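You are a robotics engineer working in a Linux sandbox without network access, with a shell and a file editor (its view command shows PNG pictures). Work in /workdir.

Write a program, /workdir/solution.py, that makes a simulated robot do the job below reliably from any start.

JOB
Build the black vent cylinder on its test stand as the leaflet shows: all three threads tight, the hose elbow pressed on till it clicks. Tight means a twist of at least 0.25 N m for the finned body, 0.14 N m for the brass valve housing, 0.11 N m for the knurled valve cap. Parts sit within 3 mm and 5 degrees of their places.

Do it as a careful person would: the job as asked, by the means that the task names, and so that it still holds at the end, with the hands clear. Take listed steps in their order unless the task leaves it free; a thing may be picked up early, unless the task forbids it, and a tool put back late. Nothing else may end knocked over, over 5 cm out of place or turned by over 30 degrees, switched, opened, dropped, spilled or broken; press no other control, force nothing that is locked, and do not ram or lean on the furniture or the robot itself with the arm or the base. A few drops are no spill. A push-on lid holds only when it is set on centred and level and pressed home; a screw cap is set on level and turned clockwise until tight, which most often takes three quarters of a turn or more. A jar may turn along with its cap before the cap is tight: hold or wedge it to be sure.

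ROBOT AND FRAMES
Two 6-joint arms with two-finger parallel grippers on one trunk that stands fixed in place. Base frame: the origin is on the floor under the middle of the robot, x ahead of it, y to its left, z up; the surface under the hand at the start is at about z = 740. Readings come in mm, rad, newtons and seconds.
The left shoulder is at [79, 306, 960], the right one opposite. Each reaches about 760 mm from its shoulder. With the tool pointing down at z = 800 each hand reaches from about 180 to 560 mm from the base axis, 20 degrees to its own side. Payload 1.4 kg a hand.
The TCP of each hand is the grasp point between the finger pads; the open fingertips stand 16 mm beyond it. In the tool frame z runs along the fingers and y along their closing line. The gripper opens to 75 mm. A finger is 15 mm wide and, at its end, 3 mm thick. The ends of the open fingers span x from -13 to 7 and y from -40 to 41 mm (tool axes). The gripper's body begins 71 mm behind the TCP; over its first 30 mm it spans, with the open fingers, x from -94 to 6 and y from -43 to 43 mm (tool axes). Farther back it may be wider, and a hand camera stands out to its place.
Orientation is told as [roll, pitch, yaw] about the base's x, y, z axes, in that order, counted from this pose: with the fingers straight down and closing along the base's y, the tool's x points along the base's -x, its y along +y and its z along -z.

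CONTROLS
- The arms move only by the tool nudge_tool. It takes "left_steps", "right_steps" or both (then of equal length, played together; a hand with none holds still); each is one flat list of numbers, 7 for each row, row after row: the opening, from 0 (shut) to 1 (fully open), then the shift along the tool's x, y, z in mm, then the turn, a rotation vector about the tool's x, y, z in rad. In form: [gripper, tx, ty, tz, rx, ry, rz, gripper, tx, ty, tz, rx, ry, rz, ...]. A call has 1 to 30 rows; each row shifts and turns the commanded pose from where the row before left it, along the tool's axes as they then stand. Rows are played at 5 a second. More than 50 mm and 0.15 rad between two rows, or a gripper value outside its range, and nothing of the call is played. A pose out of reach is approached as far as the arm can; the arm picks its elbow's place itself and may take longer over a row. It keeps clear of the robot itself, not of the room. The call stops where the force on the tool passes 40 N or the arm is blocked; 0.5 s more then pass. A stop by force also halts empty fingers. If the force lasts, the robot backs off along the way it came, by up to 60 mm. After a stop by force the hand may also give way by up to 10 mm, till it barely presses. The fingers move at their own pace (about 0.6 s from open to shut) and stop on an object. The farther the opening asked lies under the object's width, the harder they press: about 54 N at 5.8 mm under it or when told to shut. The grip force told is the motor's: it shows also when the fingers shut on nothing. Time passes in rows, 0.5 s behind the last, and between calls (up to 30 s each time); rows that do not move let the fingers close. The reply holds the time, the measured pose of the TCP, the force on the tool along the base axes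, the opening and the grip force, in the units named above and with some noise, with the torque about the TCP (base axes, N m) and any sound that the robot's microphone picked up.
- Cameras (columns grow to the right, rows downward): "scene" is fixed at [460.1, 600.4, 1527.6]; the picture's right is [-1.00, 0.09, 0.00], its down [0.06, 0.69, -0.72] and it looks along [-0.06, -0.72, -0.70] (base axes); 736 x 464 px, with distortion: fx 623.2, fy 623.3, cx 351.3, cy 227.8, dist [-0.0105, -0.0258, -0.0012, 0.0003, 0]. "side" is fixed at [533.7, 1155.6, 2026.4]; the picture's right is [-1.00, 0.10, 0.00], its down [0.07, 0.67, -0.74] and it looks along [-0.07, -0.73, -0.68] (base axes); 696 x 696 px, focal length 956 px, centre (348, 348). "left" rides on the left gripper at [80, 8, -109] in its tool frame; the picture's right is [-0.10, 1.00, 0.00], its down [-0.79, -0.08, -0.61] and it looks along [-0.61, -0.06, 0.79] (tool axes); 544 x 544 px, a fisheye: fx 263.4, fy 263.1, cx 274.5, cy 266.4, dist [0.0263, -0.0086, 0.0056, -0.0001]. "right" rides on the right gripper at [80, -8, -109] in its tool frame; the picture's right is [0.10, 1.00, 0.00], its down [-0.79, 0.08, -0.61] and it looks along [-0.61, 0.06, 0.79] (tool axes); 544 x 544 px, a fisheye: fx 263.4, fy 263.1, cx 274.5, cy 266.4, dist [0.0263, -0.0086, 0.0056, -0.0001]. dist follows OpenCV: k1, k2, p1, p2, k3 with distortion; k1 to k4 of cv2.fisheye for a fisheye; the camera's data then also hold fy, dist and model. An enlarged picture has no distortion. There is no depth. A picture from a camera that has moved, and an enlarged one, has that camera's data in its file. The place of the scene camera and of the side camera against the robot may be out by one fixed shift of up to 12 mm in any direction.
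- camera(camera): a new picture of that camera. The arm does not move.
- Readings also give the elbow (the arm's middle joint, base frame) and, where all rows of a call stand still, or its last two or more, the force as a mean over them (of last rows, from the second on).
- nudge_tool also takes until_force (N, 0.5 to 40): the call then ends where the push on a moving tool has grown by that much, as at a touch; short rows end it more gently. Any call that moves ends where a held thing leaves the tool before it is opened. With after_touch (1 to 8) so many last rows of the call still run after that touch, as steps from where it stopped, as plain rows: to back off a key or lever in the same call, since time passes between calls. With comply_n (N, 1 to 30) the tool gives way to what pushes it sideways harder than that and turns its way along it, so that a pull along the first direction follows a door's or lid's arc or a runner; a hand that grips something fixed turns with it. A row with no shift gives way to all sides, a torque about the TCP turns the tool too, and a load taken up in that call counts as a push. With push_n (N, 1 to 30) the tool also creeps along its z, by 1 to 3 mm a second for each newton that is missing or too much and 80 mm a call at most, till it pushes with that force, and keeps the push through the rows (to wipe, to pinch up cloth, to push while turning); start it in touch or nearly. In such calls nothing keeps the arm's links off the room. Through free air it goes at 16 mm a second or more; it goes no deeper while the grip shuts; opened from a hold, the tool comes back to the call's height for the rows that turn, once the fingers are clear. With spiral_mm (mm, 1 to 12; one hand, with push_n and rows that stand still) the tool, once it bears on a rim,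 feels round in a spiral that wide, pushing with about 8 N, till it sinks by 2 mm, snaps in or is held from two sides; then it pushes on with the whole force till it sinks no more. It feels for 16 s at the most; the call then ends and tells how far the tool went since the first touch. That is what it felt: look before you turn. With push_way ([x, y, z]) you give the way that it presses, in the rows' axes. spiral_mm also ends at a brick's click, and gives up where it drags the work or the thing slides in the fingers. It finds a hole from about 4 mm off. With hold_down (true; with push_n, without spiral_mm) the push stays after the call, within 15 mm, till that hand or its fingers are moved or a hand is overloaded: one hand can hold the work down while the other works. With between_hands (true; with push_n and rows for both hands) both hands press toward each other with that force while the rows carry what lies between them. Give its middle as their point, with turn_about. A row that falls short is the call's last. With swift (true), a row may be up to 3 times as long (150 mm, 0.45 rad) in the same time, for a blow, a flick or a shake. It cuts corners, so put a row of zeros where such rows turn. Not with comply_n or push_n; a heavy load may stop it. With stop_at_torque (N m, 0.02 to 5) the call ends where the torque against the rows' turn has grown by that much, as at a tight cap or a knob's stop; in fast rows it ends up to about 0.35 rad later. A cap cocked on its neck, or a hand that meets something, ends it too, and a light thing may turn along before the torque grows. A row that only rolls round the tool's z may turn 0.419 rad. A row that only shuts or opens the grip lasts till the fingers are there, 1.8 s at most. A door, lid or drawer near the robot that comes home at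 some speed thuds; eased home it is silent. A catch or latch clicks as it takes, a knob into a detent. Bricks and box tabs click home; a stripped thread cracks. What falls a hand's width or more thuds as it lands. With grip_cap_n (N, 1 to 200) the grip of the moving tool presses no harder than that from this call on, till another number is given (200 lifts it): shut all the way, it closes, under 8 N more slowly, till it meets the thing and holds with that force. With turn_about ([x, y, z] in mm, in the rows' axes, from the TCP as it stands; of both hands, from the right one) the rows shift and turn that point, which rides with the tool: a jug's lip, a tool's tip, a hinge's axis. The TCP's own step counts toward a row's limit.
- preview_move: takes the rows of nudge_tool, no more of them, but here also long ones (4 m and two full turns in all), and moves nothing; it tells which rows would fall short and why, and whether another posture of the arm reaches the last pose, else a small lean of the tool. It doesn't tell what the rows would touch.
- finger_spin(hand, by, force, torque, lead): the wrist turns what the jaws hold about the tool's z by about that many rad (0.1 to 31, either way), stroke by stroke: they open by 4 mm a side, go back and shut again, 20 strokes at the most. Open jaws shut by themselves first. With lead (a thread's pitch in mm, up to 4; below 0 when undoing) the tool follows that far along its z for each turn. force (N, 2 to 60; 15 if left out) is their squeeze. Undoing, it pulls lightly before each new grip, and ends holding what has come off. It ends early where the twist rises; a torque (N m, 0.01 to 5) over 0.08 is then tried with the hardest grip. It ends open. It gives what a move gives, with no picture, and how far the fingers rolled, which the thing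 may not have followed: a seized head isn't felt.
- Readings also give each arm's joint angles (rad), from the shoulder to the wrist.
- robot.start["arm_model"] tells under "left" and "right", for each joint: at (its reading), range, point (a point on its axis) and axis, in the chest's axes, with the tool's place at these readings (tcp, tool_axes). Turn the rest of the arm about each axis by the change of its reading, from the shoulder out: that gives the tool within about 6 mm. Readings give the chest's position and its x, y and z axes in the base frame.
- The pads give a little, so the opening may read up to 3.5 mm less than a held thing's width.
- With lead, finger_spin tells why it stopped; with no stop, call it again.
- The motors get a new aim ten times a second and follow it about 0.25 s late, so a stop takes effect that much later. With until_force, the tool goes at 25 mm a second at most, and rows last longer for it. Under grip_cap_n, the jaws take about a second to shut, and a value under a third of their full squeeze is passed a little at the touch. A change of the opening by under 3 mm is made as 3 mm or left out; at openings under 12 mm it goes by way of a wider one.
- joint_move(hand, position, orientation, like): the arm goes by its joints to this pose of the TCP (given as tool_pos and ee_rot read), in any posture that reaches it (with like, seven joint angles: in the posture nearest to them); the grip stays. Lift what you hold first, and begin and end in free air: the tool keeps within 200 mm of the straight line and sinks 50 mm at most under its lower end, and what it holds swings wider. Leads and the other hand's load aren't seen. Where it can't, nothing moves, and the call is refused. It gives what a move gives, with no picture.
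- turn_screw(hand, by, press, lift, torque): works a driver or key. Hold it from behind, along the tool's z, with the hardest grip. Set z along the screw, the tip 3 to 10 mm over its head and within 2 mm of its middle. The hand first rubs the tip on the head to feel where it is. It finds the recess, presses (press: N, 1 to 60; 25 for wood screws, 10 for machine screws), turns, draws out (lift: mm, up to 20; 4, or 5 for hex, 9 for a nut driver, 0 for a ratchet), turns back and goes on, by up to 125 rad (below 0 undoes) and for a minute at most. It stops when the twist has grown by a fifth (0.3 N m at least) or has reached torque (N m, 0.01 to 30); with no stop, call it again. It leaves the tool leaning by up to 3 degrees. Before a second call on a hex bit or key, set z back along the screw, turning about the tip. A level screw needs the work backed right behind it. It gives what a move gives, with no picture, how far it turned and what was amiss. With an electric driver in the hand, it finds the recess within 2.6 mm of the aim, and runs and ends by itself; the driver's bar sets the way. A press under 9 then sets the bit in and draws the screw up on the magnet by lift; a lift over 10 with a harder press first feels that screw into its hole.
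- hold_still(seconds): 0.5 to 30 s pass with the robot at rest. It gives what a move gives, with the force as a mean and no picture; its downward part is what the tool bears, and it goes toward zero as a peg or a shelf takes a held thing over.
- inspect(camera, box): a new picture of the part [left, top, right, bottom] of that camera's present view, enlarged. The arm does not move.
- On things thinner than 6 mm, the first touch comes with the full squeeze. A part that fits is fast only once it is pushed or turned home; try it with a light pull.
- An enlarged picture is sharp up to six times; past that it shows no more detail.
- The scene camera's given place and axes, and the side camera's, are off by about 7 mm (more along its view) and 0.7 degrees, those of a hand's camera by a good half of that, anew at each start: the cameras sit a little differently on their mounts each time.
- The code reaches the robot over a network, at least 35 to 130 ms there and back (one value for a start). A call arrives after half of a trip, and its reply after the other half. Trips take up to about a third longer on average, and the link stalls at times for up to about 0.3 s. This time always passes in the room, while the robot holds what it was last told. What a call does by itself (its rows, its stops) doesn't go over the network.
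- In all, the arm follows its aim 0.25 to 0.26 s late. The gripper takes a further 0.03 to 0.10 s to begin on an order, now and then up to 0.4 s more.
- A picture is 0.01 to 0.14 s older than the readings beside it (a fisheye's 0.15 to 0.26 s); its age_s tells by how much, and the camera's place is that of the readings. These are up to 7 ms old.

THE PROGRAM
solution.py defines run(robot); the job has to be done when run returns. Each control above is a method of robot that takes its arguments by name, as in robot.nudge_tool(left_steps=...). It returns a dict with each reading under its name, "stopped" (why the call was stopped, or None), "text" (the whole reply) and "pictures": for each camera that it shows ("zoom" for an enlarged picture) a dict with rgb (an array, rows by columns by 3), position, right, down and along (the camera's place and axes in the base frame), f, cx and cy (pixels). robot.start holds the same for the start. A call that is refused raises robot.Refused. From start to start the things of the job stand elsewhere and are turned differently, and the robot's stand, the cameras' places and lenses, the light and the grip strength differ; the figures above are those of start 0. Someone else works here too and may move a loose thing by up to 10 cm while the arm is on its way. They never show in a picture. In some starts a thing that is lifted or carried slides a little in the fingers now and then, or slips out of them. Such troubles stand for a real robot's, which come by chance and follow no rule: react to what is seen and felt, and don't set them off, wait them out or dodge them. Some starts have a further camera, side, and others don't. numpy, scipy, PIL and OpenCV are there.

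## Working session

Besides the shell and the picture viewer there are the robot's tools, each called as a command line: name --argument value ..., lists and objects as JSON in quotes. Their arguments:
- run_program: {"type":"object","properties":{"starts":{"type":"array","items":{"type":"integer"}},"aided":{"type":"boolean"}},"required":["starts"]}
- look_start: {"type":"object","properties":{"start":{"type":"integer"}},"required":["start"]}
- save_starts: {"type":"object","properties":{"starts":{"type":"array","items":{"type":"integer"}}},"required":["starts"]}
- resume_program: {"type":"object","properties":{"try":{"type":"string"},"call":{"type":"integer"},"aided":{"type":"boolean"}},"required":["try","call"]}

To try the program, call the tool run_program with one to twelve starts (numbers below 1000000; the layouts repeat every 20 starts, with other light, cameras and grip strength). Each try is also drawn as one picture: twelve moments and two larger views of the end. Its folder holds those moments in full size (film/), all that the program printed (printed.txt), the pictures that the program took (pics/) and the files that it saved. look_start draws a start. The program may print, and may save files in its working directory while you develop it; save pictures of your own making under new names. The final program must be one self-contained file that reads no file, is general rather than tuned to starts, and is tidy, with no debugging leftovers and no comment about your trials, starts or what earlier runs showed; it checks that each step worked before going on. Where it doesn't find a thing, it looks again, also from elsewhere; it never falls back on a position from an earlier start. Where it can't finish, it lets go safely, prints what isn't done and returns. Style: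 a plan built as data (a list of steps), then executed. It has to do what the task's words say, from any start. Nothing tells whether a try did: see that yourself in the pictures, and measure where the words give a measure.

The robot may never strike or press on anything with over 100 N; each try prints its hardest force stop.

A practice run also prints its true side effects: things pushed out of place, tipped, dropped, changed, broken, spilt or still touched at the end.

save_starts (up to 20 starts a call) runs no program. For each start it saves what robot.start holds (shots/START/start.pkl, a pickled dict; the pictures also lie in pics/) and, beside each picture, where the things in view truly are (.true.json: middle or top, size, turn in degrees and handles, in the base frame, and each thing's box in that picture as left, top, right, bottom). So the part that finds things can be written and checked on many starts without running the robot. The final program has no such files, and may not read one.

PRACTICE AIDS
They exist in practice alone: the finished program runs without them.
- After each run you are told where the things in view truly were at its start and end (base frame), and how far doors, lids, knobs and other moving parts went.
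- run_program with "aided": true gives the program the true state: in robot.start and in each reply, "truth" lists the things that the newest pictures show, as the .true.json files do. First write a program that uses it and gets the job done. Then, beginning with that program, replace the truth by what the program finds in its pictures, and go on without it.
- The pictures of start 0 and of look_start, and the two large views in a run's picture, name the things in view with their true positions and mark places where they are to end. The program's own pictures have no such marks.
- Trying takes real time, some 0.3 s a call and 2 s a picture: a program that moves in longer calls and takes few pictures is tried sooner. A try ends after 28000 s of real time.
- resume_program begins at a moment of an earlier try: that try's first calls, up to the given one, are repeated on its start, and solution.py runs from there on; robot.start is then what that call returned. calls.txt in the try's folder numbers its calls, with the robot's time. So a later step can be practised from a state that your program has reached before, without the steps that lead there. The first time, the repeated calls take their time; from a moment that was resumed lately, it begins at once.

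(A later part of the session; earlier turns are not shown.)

run_program --starts '[603,604,606,608,609,611,612,614,615,617,619,620]'

```text
start 603: the program ran to its end; ended at 570 s after 688 calls; force stops 0; side effects: vent fins is still touched; picture: runs/051_start603/film.png
truly, at the start (base frame, mm): vent test stand middle [665.0, -109.0, 770.0], turned 71.0 degrees; vent sleeve middle [355.0, -213.0, 776.0], turned -13.0 degrees; sealing washer middle [463.0, 69.0, 764.0], turned -170.0 degrees; valve poppet middle [506.0, -532.0, 753.0], turned 172.0 degrees; valve spring middle [462.0, -237.0, 751.0], turned 73.0 degrees; finned body middle [624.0, 26.0, 801.0], turned -11.0 degrees; brass valve housing middle [475.0, -132.0, 759.0], turned -149.0 degrees; knurled valve cap middle [572.0, -240.0, 757.0], turned 12.0 degrees; hose elbow middle [665.0, -233.0, 751.0], turned -168.0 degrees; washer rest middle [463.0, 69.0, 753.0], turned -80.0 degrees; valve parts board middle [545.0, -405.0, 753.0], turned -90.0 degrees; black coax plug middle [519.0, 297.0, 747.0], turned -90.0 degrees
truly, at the end (base frame, mm): vent test stand middle [439.0, -111.0, 770.0], turned 71.0 degrees; vent sleeve middle [609.0, 69.0, 776.0], turned 30.0 degrees; sealing washer middle [609.0, 69.0, 800.0], turned -158.0 degrees; valve poppet middle [506.0, -532.0, 753.0], turned 172.0 degrees; valve spring middle [462.0, -237.0, 751.0], turned 73.0 degrees; finned body middle [609.0, 69.0, 869.0], turned -7.0 degrees; brass valve housing middle [380.0, -341.0, 759.0], turned 166.0 degrees; knurled valve cap middle [572.0, -240.0, 757.0], turned 12.0 degrees; hose elbow middle [665.0, -233.0, 751.0], turned -168.0 degrees; washer rest middle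 [462.0, 68.0, 753.0], turned -79.0 degrees; black coax plug middle [519.0, 297.0, 747.0], turned -90.0 degrees; black coax lead middle [635.0, 324.0, 743.0]; black coax plug middle [519.0, 353.0, 747.0], turned -90.0 degrees; white coax plug middle [519.0, 387.0, 747.0], turned -90.0 degrees; white coax lead middle [635.0, 414.0, 743.0]; valve parts board middle [545.0, -405.0, 753.0], turned -90.0 degrees
screw on the finned body: the body does not go onto the sleeve
screw on the finned body: the left arm was stopped: stopped in row 2 (left hand): the arm was blocked; the commanded pose is now the measured one
screw on the finned body: the left arm was stopped: stopped in row 5 (left hand): the arm was blocked; the commanded pose is now the measured one
screw on the finned body: the left arm was stopped: stopped in row 5 (left hand): the arm was blocked; the commanded pose is now the measured one
screw on the finned body: the left arm was stopped: stopped in row 5 (left hand): the arm was blocked; the commanded pose is now the measured one
screw on the finned body: the left arm was stopped: stopped in row 5 (left hand): the arm was blocked; the commanded pose is now the measured one
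screw on the finned body: the left arm was stopped: stopped in row 5 (left hand): the arm was blocked; the commanded pose is now the measured one
screw on the finned body: the left arm was stopped: stopped in row 5 (left hand): the arm was blocked; the commanded pose is now the measured one
screw on the finned body: the left arm was stopped: stopped in row 5 (left hand): the arm was blocked; the commanded pose is now the measured one
let go: the left arm was stopped: stopped in row 5 (left hand): the arm was blocked; the commanded pose is now the measured one
Not done: screw on the finned body; screw in the brass housing; drop in the poppet, head down; set the spring over the poppet; screw on the knurled cap; press on the hose elbow till it clicks; clear the hands

start 604: the program ran to its end; ended at 1422 s after 1594 calls; force stops 0; side effects: none; picture: runs/051_start604/film.png
truly, at the start (base frame, mm): vent test stand middle [679.0, -103.0, 770.0], turned -120.0 degrees; vent sleeve middle [534.0, -57.0, 776.0], turned 58.0 degrees; sealing washer middle [734.0, 190.0, 764.0], turned 151.0 degrees; valve poppet middle [361.0, -97.0, 753.0], turned -158.0 degrees; valve spring middle [436.0, -64.0, 751.0], turned 2.0 degrees; finned body middle [477.0, 36.0, 801.0], turned -39.0 degrees; brass valve housing middle [339.0, -153.0, 759.0], turned 116.0 degrees; knurled valve cap middle [489.0, -305.0, 757.0], turned 155.0 degrees; hose elbow middle [421.0, -328.0, 751.0], turned -142.0 degrees; valve parts board middle [382.0, -247.0, 753.0], turned -135.0 degrees
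truly, at the end (base frame, mm): vent test stand middle [502.0, -126.0, 770.0], turned -126.0 degrees; vent sleeve middle [502.0, -126.0, 796.0], turned 86.0 degrees; sealing washer middle [502.0, -126.0, 820.0], turned 118.0 degrees; valve poppet middle [502.0, -127.0, 972.0], turned -166.0 degrees; valve spring middle [502.0, -127.0, 976.0], turned -25.0 degrees; finned body middle [502.0, -126.0, 883.0], turned -30.0 degrees; brass valve housing middle [502.0, -126.0, 954.0], turned 166.0 degrees; knurled valve cap middle [502.0, -126.0, 984.0], turned -174.0 degrees; hose elbow middle [497.0, -133.0, 1003.0], turned -125.0 degrees; valve parts board middle [382.0, -247.0, 753.0], turned -135.0 degrees
The vent cylinder is built.

start 606: the program ran to its end; ended at 1427 s after 1543 calls; force stops 0; side effects: none; picture: runs/051_start606/film.png
truly, at the start (base frame, mm): vent test stand middle [537.0, 75.0, 770.0], turned -76.0 degrees; vent sleeve middle [378.0, 184.0, 776.0], turned 22.0 degrees; sealing washer middle [481.0, 463.0, 764.0], turned 158.0 degrees; valve poppet middle [535.0, 190.0, 753.0], turned -160.0 degrees; valve spring middle [449.0, -225.0, 751.0], turned 116.0 degrees; finned body middle [535.0, 254.0, 801.0], turned -109.0 degrees; brass valve housing middle [624.0, -92.0, 759.0], turned 47.0 degrees; knurled valve cap middle [461.0, 223.0, 757.0], turned 123.0 degrees; hose elbow middle [421.0, 16.0, 751.0], turned -114.0 degrees; valve parts board middle [445.0, -105.0, 753.0], turned -90.0 degrees; black coax plug middle [419.0, 597.0, 747.0], turned -90.0 degrees; washer rest middle [481.0, 463.0, 753.0], turned -112.0 degrees; black coax plug middle [419.0, 653.0, 747.0], turned -90.0 degrees; white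 coax plug middle [419.0, 687.0, 747.0], turned -90.0 degrees; white coax plug middle [419.0, 743.0, 747.0], turned -90.0 degrees; black coax lead middle [535.0, 625.0, 743.0]
truly, at the end (base frame, mm): vent test stand middle [495.0, 93.0, 770.0], turned -75.0 degrees; vent sleeve middle [495.0, 93.0, 796.0], turned 74.0 degrees; sealing washer middle [495.0, 93.0, 820.0], turned 104.0 degrees; valve poppet middle [495.0, 93.0, 972.0], turned -114.0 degrees; valve spring middle [494.0, 93.0, 976.0], turned 130.0 degrees; finned body middle [495.0, 93.0, 883.0], turned -122.0 degrees; brass valve housing middle [495.0, 93.0, 954.0], turned 71.0 degrees; knurled valve cap middle [495.0, 93.0, 984.0], turned 108.0 degrees; hose elbow middle [497.0, 85.0, 1003.0], turned -75.0 degrees; washer rest middle [481.0, 463.0, 753.0], turned -112.0 degrees; valve parts board middle [445.0, -105.0, 753.0], turned -90.0 degrees; black coax plug middle [419.0, 597.0, 747.0], turned -90.0 degrees
bring the stand within reach of both hands and slide the sleeve over its pipe: the left arm was stopped: stopped in row 6 (left hand): the held thing left the tool; the commanded pose is now the measured one
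The vent cylinder is built.

start 608: the program ran to its end; ended at 1277 s after 1279 calls; force stops 0; side effects: none; picture: runs/051_start608/film.png
truly, at the start (base frame, mm): vent test stand middle [479.0, 200.0, 770.0], turned -68.0 degrees; vent sleeve middle [236.0, 128.0, 776.0], turned 76.0 degrees; sealing washer middle [428.0, 409.0, 764.0], turned 172.0 degrees; valve poppet middle [345.0, 125.0, 753.0], turned 107.0 degrees; valve spring middle [543.0, -168.0, 751.0], turned 155.0 degrees; finned body middle [430.0, 510.0, 801.0], turned -128.0 degrees; brass valve housing middle [546.0, 4.0, 759.0], turned 115.0 degrees; knurled valve cap middle [449.0, 63.0, 757.0], turned -31.0 degrees; hose elbow middle [312.0, 37.0, 751.0], turned -158.0 degrees; washer rest middle [428.0, 409.0, 753.0], turned -98.0 degrees; valve parts board middle [445.0, -105.0, 753.0], turned -90.0 degrees; vent leaflet middle [708.0, 112.0, 873.0], turned -83.0 degrees; black coax plug middle [420.0, 597.0, 747.0], turned -90.0 degrees; black coax plug middle [420.0, 653.0, 747.0], turned -90.0 degrees
truly, at the end (base frame, mm): vent test stand middle [425.0, 164.0, 770.0], turned -67.0 degrees; vent sleeve middle [426.0, 164.0, 796.0], turned -34.0 degrees; sealing washer middle [426.0, 164.0, 820.0], turned -162.0 degrees; valve poppet middle [426.0, 165.0, 972.0], turned 93.0 degrees; valve spring middle [425.0, 165.0, 976.0], turned -174.0 degrees; finned body middle [426.0, 164.0, 883.0], turned -152.0 degrees; brass valve housing middle [426.0, 164.0, 954.0], turned 136.0 degrees; knurled valve cap middle [426.0, 164.0, 984.0], turned -5.0 degrees; hose elbow middle [429.0, 157.0, 1003.0], turned -67.0 degrees; washer rest middle [428.0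, 409.0, 753.0], turned -98.0 degrees; valve parts board middle [445.0, -105.0, 753.0], turned -90.0 degrees; black coax plug middle [420.0, 597.0, 747.0], turned -90.0 degrees
The vent cylinder is built.

start 609: the program ran to its end; ended at 1382 s after 1535 calls; force stops 0; side effects: none; picture: runs/051_start609/film.png
truly, at the start (base frame, mm): vent test stand middle [481.0, 13.0, 770.0], turned -74.0 degrees; vent sleeve middle [261.0, 164.0, 776.0], turned -89.0 degrees; sealing washer middle [455.0, 336.0, 764.0], turned 156.0 degrees; valve poppet middle [570.0, 44.0, 753.0], turned -118.0 degrees; valve spring middle [351.0, 56.0, 751.0], turned 10.0 degrees; finned body middle [552.0, 349.0, 801.0], turned -131.0 degrees; brass valve housing middle [477.0, 147.0, 759.0], turned 113.0 degrees; knurled valve cap middle [343.0, -256.0, 757.0], turned -64.0 degrees; hose elbow middle [539.0, -285.0, 751.0], turned -108.0 degrees; washer rest middle [455.0, 336.0, 753.0], turned -114.0 degrees; valve parts board middle [445.0, -205.0, 753.0], turned -90.0 degrees; black coax plug middle [419.0, 497.0, 747.0], turned -90.0 degrees; black coax plug middle [419.0, 553.0, 747.0], turned -90.0 degrees; black coax lead middle [535.0, 525.0, 743.0]; white coax plug middle [420.0, 587.0, 747.0], turned -90.0 degrees
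truly, at the end (base frame, mm): vent test stand middle [384.0, -37.0, 770.0], turned -74.0 degrees; vent sleeve middle [385.0, -37.0, 796.0], turned -122.0 degrees; sealing washer middle [385.0, -37.0, 820.0], turned 103.0 degrees; valve poppet middle [385.0, -37.0, 972.0], turned -137.0 degrees; valve spring middle [385.0, -37.0, 976.0], turned 13.0 degrees; finned body middle [385.0, -37.0, 883.0], turned 178.0 degrees; brass valve housing middle [385.0, -37.0, 954.0], turned 68.0 degrees; knurled valve cap middle [385.0, -37.0, 984.0], turned 9.0 degrees; hose elbow middle [387.0, -45.0, 1003.0], turned -74.0 degrees; washer rest middle [454.0, 335.0, 753.0], turned -113.0 degrees; valve parts board middle [445.0, -205.0, 753.0], turned -90.0 degrees; black coax plug middle [419.0, 497.0, 747.0], turned -90.0 degrees; black coax plug middle [419.0, 553.0, 747.0], turned -90.0 degrees; white coax plug middle [420.0, 587.0, 747.0], turned -90.0 degrees; black coax lead middle [535.0, 525.0, 743.0]
bring the stand within reach of both hands and slide the sleeve over its pipe: the right arm was stopped: stopped in row 2 (right hand): the held thing left the tool; the commanded pose is now the measured one
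screw in the brass housing: the housing is no longer where it was
The vent cylinder is built.

start 611: the program ran to its end; ended at 1321 s after 1270 calls; force stops 0; side effects: none; picture: runs/051_start611/film.png
truly, at the start (base frame, mm): vent test stand middle [484.0, 294.0, 770.0], turned -103.0 degrees; vent sleeve middle [417.0, 512.0, 776.0], turned 56.0 degrees; sealing washer middle [302.0, 598.0, 764.0], turned -167.0 degrees; valve poppet middle [492.0, 393.0, 753.0], turned 28.0 degrees; valve spring middle [559.0, 142.0, 751.0], turned -151.0 degrees; finned body middle [288.0, 411.0, 801.0], turned 70.0 degrees; brass valve housing middle [546.0, 480.0, 759.0], turned -163.0 degrees; knurled valve cap middle [323.0, 161.0, 757.0], turned -137.0 degrees; hose elbow middle [554.0, 79.0, 751.0], turned 117.0 degrees; valve parts board middle [445.0, 95.0, 753.0], turned -90.0 degrees; washer rest middle [302.0, 598.0, 753.0], turned -77.0 degrees
truly, at the end (base frame, mm): vent test stand middle [367.0, 276.0, 770.0], turned -105.0 degrees; vent sleeve middle [367.0, 276.0, 796.0], turned 38.0 degrees; sealing washer middle [367.0, 276.0, 820.0], turned 131.0 degrees; valve poppet middle [368.0, 276.0, 972.0], turned 11.0 degrees; valve spring middle [367.0, 276.0, 976.0], turned -136.0 degrees; finned body middle [367.0, 276.0, 883.0], turned 67.0 degrees; brass valve housing middle [367.0, 276.0, 954.0], turned -151.0 degrees; knurled valve cap middle [367.0, 276.0, 984.0], turned -92.0 degrees; hose elbow middle [365.0, 268.0, 1003.0], turned -105.0 degrees; valve parts board middle [445.0, 95.0, 753.0], turned -90.0 degrees; washer rest middle [301.0, 598.0, 753.0], turned -77.0 degrees
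The vent cylinder is built.

start 612: the program ran to its end; ended at 1390 s after 1462 calls; force stops 0; side effects: none; picture: runs/051_start612/film.png
truly, at the start (base frame, mm): vent test stand middle [557.0, 191.0, 770.0], turned -121.0 degrees; vent sleeve middle [407.0, 338.0, 776.0], turned -32.0 degrees; sealing washer middle [418.0, 463.0, 764.0], turned -166.0 degrees; valve poppet middle [381.0, 127.0, 753.0], turned -100.0 degrees; valve spring middle [413.0, 69.0, 751.0], turned 89.0 degrees; finned body middle [580.0, 436.0, 801.0], turned -49.0 degrees; brass valve housing middle [618.0, 11.0, 759.0], turned -54.0 degrees; knurled valve cap middle [411.0, 218.0, 757.0], turned 88.0 degrees; hose elbow middle [549.0, -176.0, 751.0], turned 15.0 degrees; valve parts board middle [495.0, -55.0, 753.0], turned -90.0 degrees; washer rest middle [418.0, 463.0, 753.0], turned -76.0 degrees
truly, at the end (base frame, mm): vent test stand middle [484.0, 147.0, 770.0], turned -120.0 degrees; vent sleeve middle [484.0, 147.0, 796.0], turned -53.0 degrees; sealing washer middle [484.0, 147.0, 820.0], turned 144.0 degrees; valve poppet middle [484.0, 147.0, 972.0], turned -85.0 degrees; valve spring middle [484.0, 147.0, 976.0], turned 104.0 degrees; finned body middle [484.0, 147.0, 883.0], turned -69.0 degrees; brass valve housing middle [484.0, 147.0, 954.0], turned -46.0 degrees; knurled valve cap middle [484.0, 147.0, 984.0], turned 103.0 degrees; hose elbow middle [480.0, 140.0, 1003.0], turned -119.0 degrees; washer rest middle [417.0, 463.0, 753.0], turned -76.0 degrees; valve parts board middle [495.0, -55.0, 753.0], turned -90.0 degrees
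The vent cylinder is built.

start 614: the program ran to its end; ended at 1343 s after 1417 calls; force stops 0; side effects: none; picture: runs/051_start614/film.png
truly, at the start (base frame, mm): vent test stand middle [442.0, 287.0, 770.0], turned 177.0 degrees; vent sleeve middle [254.0, 401.0, 776.0], turned 92.0 degrees; sealing washer middle [445.0, 504.0, 764.0], turned 145.0 degrees; valve poppet middle [325.0, 102.0, 753.0], turned -110.0 degrees; valve spring middle [365.0, 212.0, 751.0], turned 152.0 degrees; finned body middle [518.0, 409.0, 801.0], turned 156.0 degrees; brass valve housing middle [594.0, -91.0, 759.0], turned -50.0 degrees; knurled valve cap middle [544.0, 207.0, 757.0], turned 23.0 degrees; hose elbow middle [419.0, -127.0, 751.0], turned 53.0 degrees; valve parts board middle [445.0, -5.0, 753.0], turned -90.0 degrees; washer rest middle [445.0, 504.0, 753.0], turned -125.0 degrees; vent leaflet middle [726.0, 391.0, 873.0], turned -77.0 degrees
truly, at the end (base frame, mm): vent test stand middle [374.0, 180.0, 770.0], turned 178.0 degrees; vent sleeve middle [375.0, 180.0, 796.0], turned 10.0 degrees; sealing washer middle [375.0, 180.0, 820.0], turned 94.0 degrees; valve poppet middle [375.0, 181.0, 972.0], turned -83.0 degrees; valve spring middle [375.0, 180.0, 976.0], turned 121.0 degrees; finned body middle [375.0, 180.0, 883.0], turned 146.0 degrees; brass valve housing middle [375.0, 180.0, 954.0], turned -31.0 degrees; knurled valve cap middle [375.0, 180.0, 984.0], turned 37.0 degrees; hose elbow middle [366.0, 181.0, 1003.0], turned 177.0 degrees; washer rest middle [445.0, 504.0, 753.0], turned -125.0 degrees; valve parts board middle [445.0, -5.0, 753.0], turned -90.0 degrees
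The vent cylinder is built.

start 615: the program ran to its end; ended at 1406 s after 1578 calls; force stops 0; side effects: none; picture: runs/051_start615/film.png
truly, at the start (base frame, mm): vent test stand middle [655.0, 74.0, 770.0], turned 5.0 degrees; vent sleeve middle [479.0, 87.0, 776.0], turned -162.0 degrees; sealing washer middle [430.0, 436.0, 764.0], turned -176.0 degrees; valve poppet middle [424.0, 104.0, 753.0], turned 12.0 degrees; valve spring middle [524.0, -225.0, 751.0], turned -120.0 degrees; finned body middle [564.0, 258.0, 801.0], turned 16.0 degrees; brass valve housing middle [625.0, 170.0, 759.0], turned 60.0 degrees; knurled valve cap middle [553.0, 164.0, 757.0], turned -52.0 degrees; hose elbow middle [562.0, -228.0, 751.0], turned -33.0 degrees; valve parts board middle [545.0, -105.0, 753.0], turned -90.0 degrees; washer rest middle [430.0, 436.0, 753.0], turned -86.0 degrees
truly, at the end (base frame, mm): vent test stand middle [421.0, 119.0, 770.0], turned -1.0 degrees; vent sleeve middle [422.0, 120.0, 796.0], turned -167.0 degrees; sealing washer middle [421.0, 119.0, 820.0], turned 134.0 degrees; valve poppet middle [422.0, 120.0, 972.0], turned 80.0 degrees; valve spring middle [422.0, 119.0, 976.0], turned -90.0 degrees; finned body middle [422.0, 120.0, 883.0], turned -5.0 degrees; brass valve housing middle [422.0, 120.0, 954.0], turned 60.0 degrees; knurled valve cap middle [422.0, 120.0, 984.0], turned -37.0 degrees; hose elbow middle [430.0, 119.0, 1003.0], turned -1.0 degrees; washer rest middle [430.0, 436.0, 753.0], turned -86.0 degrees; valve parts board middle [545.0, -105.0, 753.0], turned -90.0 degrees
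bring the stand within reach of both hands and slide the sleeve over its pipe: the sleeve is no longer where it was
The vent cylinder is built.

start 617: the program ran to its end; ended at 1420 s after 1455 calls; force stops 0; side effects: none; picture: runs/051_start617/film.png
truly, at the start (base frame, mm): vent test stand middle [507.0, 154.0, 770.0], turned -24.0 degrees; vent sleeve middle [238.0, 321.0, 776.0], turned 143.0 degrees; sealing washer middle [523.0, 300.0, 764.0], turned -149.0 degrees; valve poppet middle [558.0, -137.0, 753.0], turned -146.0 degrees; valve spring middle [431.0, -233.0, 751.0], turned 76.0 degrees; finned body middle [337.0, 262.0, 801.0], turned 42.0 degrees; brass valve housing middle [363.0, 132.0, 759.0], turned 97.0 degrees; knurled valve cap middle [495.0, -231.0, 757.0], turned 157.0 degrees; hose elbow middle [373.0, 17.0, 751.0], turned -151.0 degrees; valve parts board middle [445.0, -105.0, 753.0], turned -90.0 degrees; washer rest middle [523.0, 300.0, 753.0], turned -59.0 degrees; vent leaflet middle [770.0, 107.0, 873.0], turned -100.0 degrees
truly, at the end (base frame, mm): vent test stand middle [465.0, 110.0, 770.0], turned -22.0 degrees; vent sleeve middle [466.0, 110.0, 796.0], turned 46.0 degrees; sealing washer middle [465.0, 110.0, 820.0], turned 174.0 degrees; valve poppet middle [465.0, 111.0, 972.0], turned -141.0 degrees; valve spring middle [465.0, 111.0, 976.0], turned 106.0 degrees; finned body middle [466.0, 110.0, 883.0], turned 42.0 degrees; brass valve housing middle [466.0, 110.0, 954.0], turned 117.0 degrees; knurled valve cap middle [466.0, 110.0, 984.0], turned -143.0 degrees; hose elbow middle [473.0, 108.0, 1003.0], turned -21.0 degrees; washer rest middle [523.0, 300.0, 753.0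], turned -59.0 degrees; valve parts board middle [445.0, -105.0, 753.0], turned -90.0 degrees; black coax plug middle [420.0, 597.0, 747.0], turned -90.0 degrees
The vent cylinder is built.

start 619: the program ran to its end; ended at 1414 s after 1361 calls; force stops 0; side effects: none; picture: runs/051_start619/film.png
truly, at the start (base frame, mm): vent test stand middle [508.0, -124.0, 770.0], turned -80.0 degrees; vent sleeve middle [319.0, -347.0, 776.0], turned 100.0 degrees; sealing washer middle [466.0, 41.0, 764.0], turned -158.0 degrees; valve poppet middle [532.0, -518.0, 753.0], turned -5.0 degrees; valve spring middle [452.0, -310.0, 751.0], turned 55.0 degrees; finned body middle [328.0, 124.0, 801.0], turned -142.0 degrees; brass valve housing middle [530.0, -278.0, 759.0], turned 67.0 degrees; knurled valve cap middle [416.0, -231.0, 757.0], turned -168.0 degrees; hose elbow middle [327.0, -532.0, 751.0], turned 92.0 degrees; washer rest middle [466.0, 41.0, 753.0], turned -68.0 degrees; valve parts board middle [445.0, -505.0, 753.0], turned -90.0 degrees; black coax plug middle [419.0, 197.0, 747.0], turned -90.0 degrees; black coax plug middle [419.0, 253.0, 747.0], turned -90.0 degrees; white coax plug middle [419.0, 287.0, 747.0], turned -90.0 degrees; black coax lead middle [535.0, 225.0, 743.0]; vent leaflet middle [712.0, -217.0, 873.0], turned -86.0 degrees
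truly, at the end (base frame, mm): vent test stand middle [425.0, -113.0, 770.0], turned -80.0 degrees; vent sleeve middle [425.0, -114.0, 796.0], turned 126.0 degrees; sealing washer middle [425.0, -114.0, 820.0], turned -176.0 degrees; valve poppet middle [425.0, -114.0, 972.0], turned 37.0 degrees; valve spring middle [424.0, -114.0, 976.0], turned 86.0 degrees; finned body middle [425.0, -114.0, 883.0], turned -161.0 degrees; brass valve housing middle [425.0, -114.0, 954.0], turned 120.0 degrees; knurled valve cap middle [425.0, -114.0, 984.0], turned -124.0 degrees; hose elbow middle [427.0, -122.0, 1003.0], turned -80.0 degrees; white coax plug middle [419.0, 343.0, 747.0], turned -90.0 degrees; white coax plug middle [419.0, 287.0, 747.0], turned -90.0 degrees; black coax plug middle [419.0, 253.0, 747.0], turned -90.0 degrees; test load middle [510.0, 430.0, 791.0], turned -90.0 degrees; black coax plug middle [419.0, 197.0, 747.0], turned -90.0 degrees; white coax lead middle [535.0, 315.0, 743.0]; valve parts board middle [445.0, -505.0, 753.0], turned -90.0 degrees
The vent cylinder is built.

start 620: the program ran to its end; ended at 1217 s after 1286 calls; force stops 0; side effects: none; picture: runs/051_start620/film.png
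truly, at the start (base frame, mm): vent test stand middle [360.0, -54.0, 770.0], turned 165.0 degrees; vent sleeve middle [518.0, 75.0, 776.0], turned 121.0 degrees; sealing washer middle [644.0, 138.0, 764.0], turned 157.0 degrees; valve poppet middle [588.0, -150.0, 753.0], turned -18.0 degrees; valve spring middle [457.0, -296.0, 751.0], turned -20.0 degrees; finned body middle [617.0, -85.0, 801.0], turned 22.0 degrees; brass valve housing middle [427.0, -336.0, 759.0], turned -100.0 degrees; knurled valve cap middle [254.0, -459.0, 757.0], turned 27.0 degrees; hose elbow middle [365.0, -198.0, 751.0], turned -123.0 degrees; valve parts board middle [311.0, -318.0, 753.0], turned -135.0 degrees; vent leaflet middle [739.0, -323.0, 873.0], turned -120.0 degrees
truly, at the end (base frame, mm): vent test stand middle [360.0, -55.0, 770.0], turned 165.0 degrees; vent sleeve middle [360.0, -55.0, 796.0], turned 101.0 degrees; sealing washer middle [360.0, -55.0, 820.0], turned 122.0 degrees; valve poppet middle [360.0, -55.0, 972.0], turned 11.0 degrees; valve spring middle [360.0, -55.0, 976.0], turned 24.0 degrees; finned body middle [360.0, -55.0, 883.0], turned 58.0 degrees; brass valve housing middle [360.0, -55.0, 954.0], turned 13.0 degrees; knurled valve cap middle [360.0, -55.0, 984.0], turned 40.0 degrees; hose elbow middle [352.0, -53.0, 1003.0], turned 165.0 degrees; valve parts board middle [311.0, -318.0, 753.0], turned -135.0 degrees
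The vent cylinder is built.
```

```bash
cd /workdir; cat dev/rec.py | head -50; cat dev/sheet.py; cat runs/051_start603/printed.txt | head -30
```

```text
import sys,glob
def calls(d):
    C=[(int(l.split()[0]),float(l.split()[1]),l.split()[3]) for l in open('/workdir/runs/'+d+'/calls.txt')]
    pics=sorted(glob.glob('/workdir/runs/'+d+'/pics/*_zoom.png'),key=lambda f:int(f.split('/')[-1].split('_')[0]))
    return C,dict(zip([c[0] for c in C if c[2]=='inspect'],pics))
if __name__=='__main__':
    C,P=calls(sys.argv[1])
    if len(sys.argv)==2:
        print(sys.argv[1],[(b[0],b[1],round(b[1]-a[1],1)) for a,b,c in zip(C,C[1:],C[2:]) if b[2]=='hold_still' and c[2]!='inspect' and b[1]-a[1]>1.5])
    else:
        print('; '.join('%d %.0f %s'%(n,t,P[n].split('/')[-1][:-9] if n in P else k[0]) for n,t,k in C[int(sys.argv[2])-1:int(sys.argv[3])]))
import cv2,numpy as np,json,sys
def sheet(d,ns,cols=5,s=250):
    ims=[]
    for n in ns:
        f='/workdir/runs/%s/pics/%03d_zoom'%(d,n);im=cv2.imread(f+'.png');k=s/max(im.shape);im=cv2.resize(im,None,fx=k,fy=k,interpolation=cv2.INTER_AREA)
        o=np.zeros((s,s,3),np.uint8);o[:im.shape[0],:im.shape[1]]=im[:s,:s];cv2.putText(o,'%d %s'%(n,np.int32(json.load(open(f+'.json'))['position'])),(2,12),0,.4,(0,255,255));ims.append(o)
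    while len(ims)%cols: ims.append(0*ims[0])
    cv2.imwrite('/workdir/tmp/m.png',np.vstack([np.hstack(ims[i:i+cols]) for i in range(0,len(ims),cols)]))
sheet(sys.argv[1],map(int,sys.argv[2:]))
screw on the finned body: the body does not go onto the sleeve
screw on the finned body: the left arm was stopped: stopped in row 2 (left hand): the arm was blocked; the commanded pose is now the measured one
screw on the finned body: the left arm was stopped: stopped in row 5 (left hand): the arm was blocked; the commanded pose is now the measured one
screw on the finned body: the left arm was stopped: stopped in row 5 (left hand): the arm was blocked; the commanded pose is now the measured one
screw on the finned body: the left arm was stopped: stopped in row 5 (left hand): the arm was blocked; the commanded pose is now the measured one
screw on the finned body: the left arm was stopped: stopped in row 5 (left hand): the arm was blocked; the commanded pose is now the measured one
screw on the finned body: the left arm was stopped: stopped in row 5 (left hand): the arm was blocked; the commanded pose is now the measured one
screw on the finned body: the left arm was stopped: stopped in row 5 (left hand): the arm was blocked; the commanded pose is now the measured one
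screw on the finned body: the left arm was stopped: stopped in row 5 (left hand): the arm was blocked; the commanded pose is now the measured one
let go: the left arm was stopped: stopped in row 5 (left hand): the arm was blocked; the commanded pose is now the measured one
Not done: screw on the finned body; screw in the brass housing; drop in the poppet, head down; set the spring over the poppet; screw on the knurled cap; press on the hose elbow till it clicks; clear the hands
```

View /workdir/runs/051_start603/film.png

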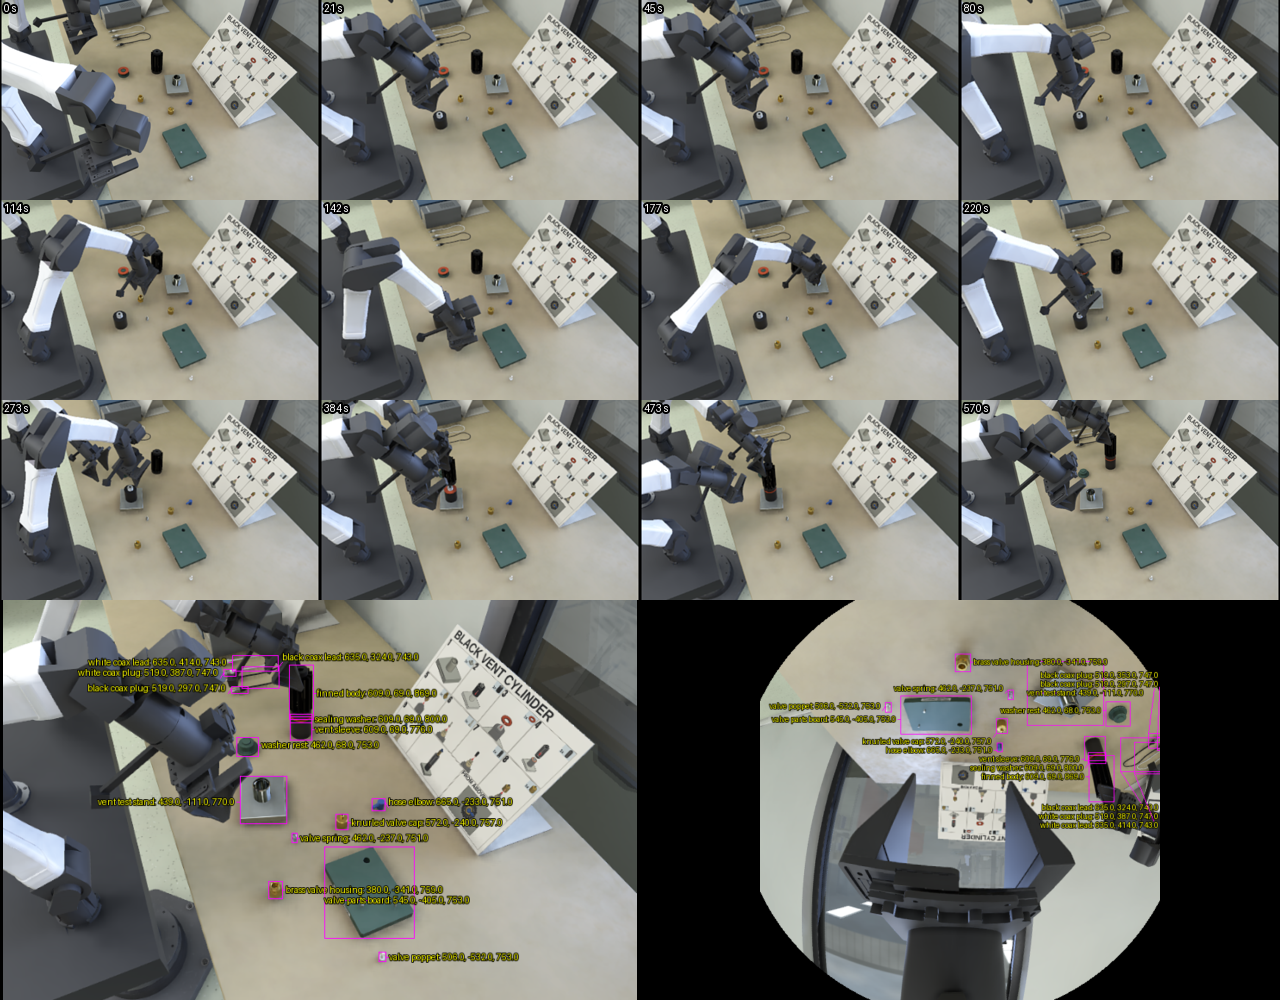

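```bash
cd /workdir; grep -n "does not go onto" -B62 -A6 solution.py | cut -d- -f2- ; python dev/rec.py 051_start603 520 688; tail -130 runs/051_start603/calls.txt | cut -c1-150 | head -5
```

```text
                self.watch()
        return np.hypot(*self.offset()[:2]) < 6

    def turn(self, angle):
        spins, height, path = self.spin - np.linspace(0, angle, 10), self.offset()[2], []
        for self.spin in spins:
            path.append(self.arm.solve(self.aim(height)))
        self.arm.follow(path, -UP * (3 + self.part.kind.weight), stop_at_torque=.3)


def seated(cell, part, lowest, highest):
    """Looks whether a part sits on the axis of its guide, between two heights."""
    cell.stir()
    cell.look(part.parent.thing)
    for doubt in (1, 5):
        part.loosen(doubt * np.array([.2, .2, 1.2, .01, .01, 0]))
        seen = cell.look(part)
        if seen != 0:
            x, y, z = part.T[:3, 3]
            return np.hypot(x, y) < 2.5 and lowest < z < highest and part.T[2, 2] > np.cos(.08)
    part.known = False
    return False


def in_place(cell, part, guide, rest):
    """Whether a part sits on its guide already, because it fell there or was left there."""
    T = inv(guide.axis.pose()) @ part.pose()
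    if np.linalg.norm(T[:3, 3] - UP * rest) > 9 or not upright(T):
        return False
    part.put(guide.axis, T, (.5, .5, 1, .02, .02, 0), spin=.2)
    return seated(cell, part, rest - 8, rest + 2)


def mount(cell, part, guide, stops, release, rest, hidden=0., firmest=3., turn=0.):
    """Lets a part down the axis of a guide. Heights are those of its foot over the guide's foot.

    It is lined up over each of the stops, is out of sight under hidden, is let go at release and comes to rest.
    """
    part, guide = cell.things[part], cell.things[guide]
    if part in cell.stack:
        cell.stack.remove(part)
    take_stock(cell)
    if in_place(cell, part, guide, rest):
        return cell.stack.append(part)
    locate(cell, part.name)
    top, spins = stops[0] + HOVER, [bearing(barb_way(cell))] if part.kind.period == TURN else ALL_ROUND
    places = [guide.axis.pose() @ spun(pose(UP * z), -a) for z, a in ((top, 0), (release, 0), (release, turn))]
    arm = fetch(cell, part, places, spins)
    effort, spin = best_spin(arm, part, inv(part.T), places, spins)
    if np.isinf(effort):
        _, spin = best_spin(arm, part, inv(part.T), places, spin + np.linspace(-.3, .3, 7))
    mating, part.seat = Mating(arm, guide, spin, hidden), (guide, rest)
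    arm.travel(mating.aim(top))
    arm.retreat, cell.heard = arm.goal, ""
    take_watch(arm.other, apply(guide.pose(), UP * stops[0]))
    mating.watch()
    for _ in range(3):
        for height in (stops[0] + 7, *stops):
            mating.line_up(height + 3)
        if mating.sink(stops[-1], release, firmest):
            break
    else:
1776:        raise Trouble(f"the {part.name} does not go onto the {guide.name}")
    if turn:
        mating.turn(turn)
    let_go(arm, guide.axis, spun(pose(UP * rest), mating.spin), (.3, .3, 1, .01, .01, 0))
    if not seated(cell, part, rest - 8, rest + 2):
        raise Trouble(f"the {part.name} does not sit in its place")
    cell.stack.append(part)
520 409 560; 521 409 561; 522 409 562; 523 410 n; 524 411 n; 525 415 n; 526 416 h; 527 416 567; 528 417 568; 529 417 569; 530 417 570; 531 417 571; 532 417 572; 533 417 573; 534 419 n; 535 423 n; 536 424 h; 537 424 577; 538 424 578; 539 424 579; 540 424 580; 541 425 581; 542 425 582; 543 425 583; 544 426 n; 545 428 n; 546 429 n; 547 430 n; 548 431 n; 549 432 h; 550 432 591; 551 432 592; 552 432 593; 553 433 594; 554 433 595; 555 433 596; 556 433 597; 557 434 n; 558 435 n; 559 436 n; 560 438 n; 561 438 n; 562 440 n; 563 440 n; 564 442 h; 565 442 606; 566 442 607; 567 442 608; 568 442 609; 569 442 610; 570 443 611; 571 443 612; 572 444 n; 573 445 n; 574 446 n; 575 447 n; 576 448 n; 577 449 n; 578 450 n; 579 454 n; 580 456 h; 581 456 623; 582 456 624; 583 456 625; 584 456 626; 585 456 627; 586 456 628; 587 457 629; 588 458 n; 589 462 n; 590 463 h; 591 463 633; 592 463 634; 593 464 635; 594 464 636; 595 464 637; 596 464 638; 597 464 639; 598 465 n; 599 467 n; 600 468 n; 601 469 n; 602 470 h; 603 470 645; 604 470 646; 605 470 647; 606 471 648; 607 471 649; 608 471 650; 609 471 651; 610 472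 n; 611 474 n; 612 474 n; 613 476 n; 614 476 n; 615 478 h; 616 478 659; 617 478 660; 618 478 661; 619 478 662; 620 479 663; 621 479 664; 622 479 665; 623 481 n; 624 482 n; 625 483 n; 626 484 n; 627 485 n; 628 486 n; 629 487 n; 630 491 n; 631 492 h; 632 492 675; 633 492 676; 634 492 677; 635 492 678; 636 492 679; 637 493 680; 638 493 681; 639 494 n; 640 498 n; 641 499 h; 642 499 686; 643 500 687; 644 500 688; 645 500 689; 646 500 690; 647 500 691; 648 500 692; 649 502 n; 650 504 h; 651 505 n; 652 507 n; 653 512 n; 654 514 n; 655 519 n; 656 520 h; 657 520 701; 658 520 702; 659 520 703; 660 522 n; 661 523 n; 662 524 n; 663 525 n; 664 526 n; 665 529 h; 666 530 n; 667 532 n; 668 534 h; 669 535 n; 670 537 n; 671 539 h; 672 541 n; 673 543 n; 674 545 h; 675 546 n; 676 548 n; 677 550 h; 678 552 n; 679 554 n; 680 556 h; 681 557 n; 682 559 n; 683 561 h; 684 562 n; 685 564 n; 686 566 h; 687 568 n; 688 570 n
559 436.5 s nudge_tool
560 437.5 s nudge_tool
561 438.5 s nudge_tool
562 439.5 s nudge_tool
563 440.5 s nudge_tool
```

```bash
cd /workdir; python dev/sheet.py 051_start603 591 592 593 594 595 596 597 606 607 608 609 610 611 612 623 624 625 626 627 628 629 686 687 688 690; grep -n "^class Mating" -A75 solution.py | cut -d- -f2-; grep -n "mount, \|mount(" solution.py
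```

```text
1661:class Mating:
    """A held part on its way down the axis of the part that guides it."""

    def __init__(self, arm, guide, spin, hidden):
        self.arm, self.part, self.guide, self.spin, self.hidden = arm, arm.held, guide, spin, hidden

    def aim(self, height):
        return spun(self.guide.axis.pose(), self.spin) @ pose(UP * height) @ inv(self.part.T)

    def offset(self):
        return apply(inv(self.guide.pose()), self.part.place())

    def watch(self):
        check_stack(self.arm.cell, self.guide)
        if self.offset()[2] > self.hidden:
            follow_load(self.arm)

    def line_up(self, height):
        for _ in range(4):
            self.arm.settle(self.aim(height), .8)
            self.watch()
            if np.linalg.norm(twist_to(self.arm.goal, self.aim(height)) * (1, 1, .5, 30, 30, 0)) < .7:
                return

    def press(self, depth, force):
        """Goes down by depth from where the part is, keeping it on the axis."""
        height = self.offset()[2]
        self.arm.trim(self.aim(height), .5)
        self.arm.glide(self.aim(height - depth), pace=3, force=-UP * force)
        return height - self.offset()[2]

    def wiggle(self, force):
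        T = self.arm.goal
        path = [pose(2.5 * np.sin(a / 4) * heading(a)) @ T for a in np.linspace(0, 2 * TURN, 16)]
        self.arm.go([self.arm.solve(T) for T in path], -UP * force)

    def sink(self, entry, release, firmest):
        """Lets the part down, feeling its way. Tells whether it got as deep as release, and not beside the guide."""
        force, wiggles = 0., 0
        while self.offset()[2] > release:
            height = self.offset()[2]
            if self.press(np.clip(min(entry - height, height - release), 2.5, 8), force) > .8:
                force = max(force - 1, 0)
            elif force < firmest:
                force += firmest / 3
            elif wiggles == 2:
                return False
            else:
                self.wiggle(force)
                self.watch()
                wiggles += 1
            if self.offset()[2] <= release:
                self.arm.cell.stir()
                self.watch()
        return np.hypot(*self.offset()[:2]) < 6

    def turn(self, angle):
        spins, height, path = self.spin - np.linspace(0, angle, 10), self.offset()[2], []
        for self.spin in spins:
            path.append(self.arm.solve(self.aim(height)))
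        self.arm.follow(path, -UP * (3 + self.part.kind.weight), stop_at_torque=.3)


def seated(cell, part, lowest, highest):
    """Looks whether a part sits on the axis of its guide, between two heights."""
    cell.stir()
    cell.look(part.parent.thing)
    for doubt in (1, 5):
        part.loosen(doubt * np.array([.2, .2, 1.2, .01, .01, 0]))
        seen = cell.look(part)
        if seen != 0:
            x, y, z = part.T[:3, 3]
            return np.hypot(x, y) < 2.5 and lowest < z < highest and part.T[2, 2] > np.cos(.08)
    part.known = False
    return False

680:    def __init__(self, kalman, name, picture, parent, mount, spread):
1747:def mount(cell, part, guide, stops, release, rest, hidden=0., firmest=3., turn=0.):
1970:        (mount, dict(part="sleeve", guide="stand", stops=[60], release=22.5, rest=20, firmest=4.5))]),
1972:        (mount, dict(part="washer", guide="sleeve", stops=[72], release=69, rest=58))]),
1974:        (mount, dict(part="body", guide="sleeve", stops=[72], release=69, rest=68, firmest=6., turn=1.)),
1977:        (mount, dict(part="housing", guide="body", stops=[123], release=118, rest=117, turn=1.)),
1980:        (mount, dict(part="poppet", guide="housing", stops=[38], release=30, rest=24, hidden=35, firmest=1.5))]),
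1982:        (mount, dict(part="spring", guide="poppet", stops=[26], release=12, rest=5, firmest=1.5))]),
1984:        (mount, dict(part="cap", guide="housing", stops=[52, 38], release=36.4, rest=35.5, turn=1.)),
1987:        (mount, dict(part="elbow", guide="cap", stops=[34], release=28.5, rest=27.5)),
```

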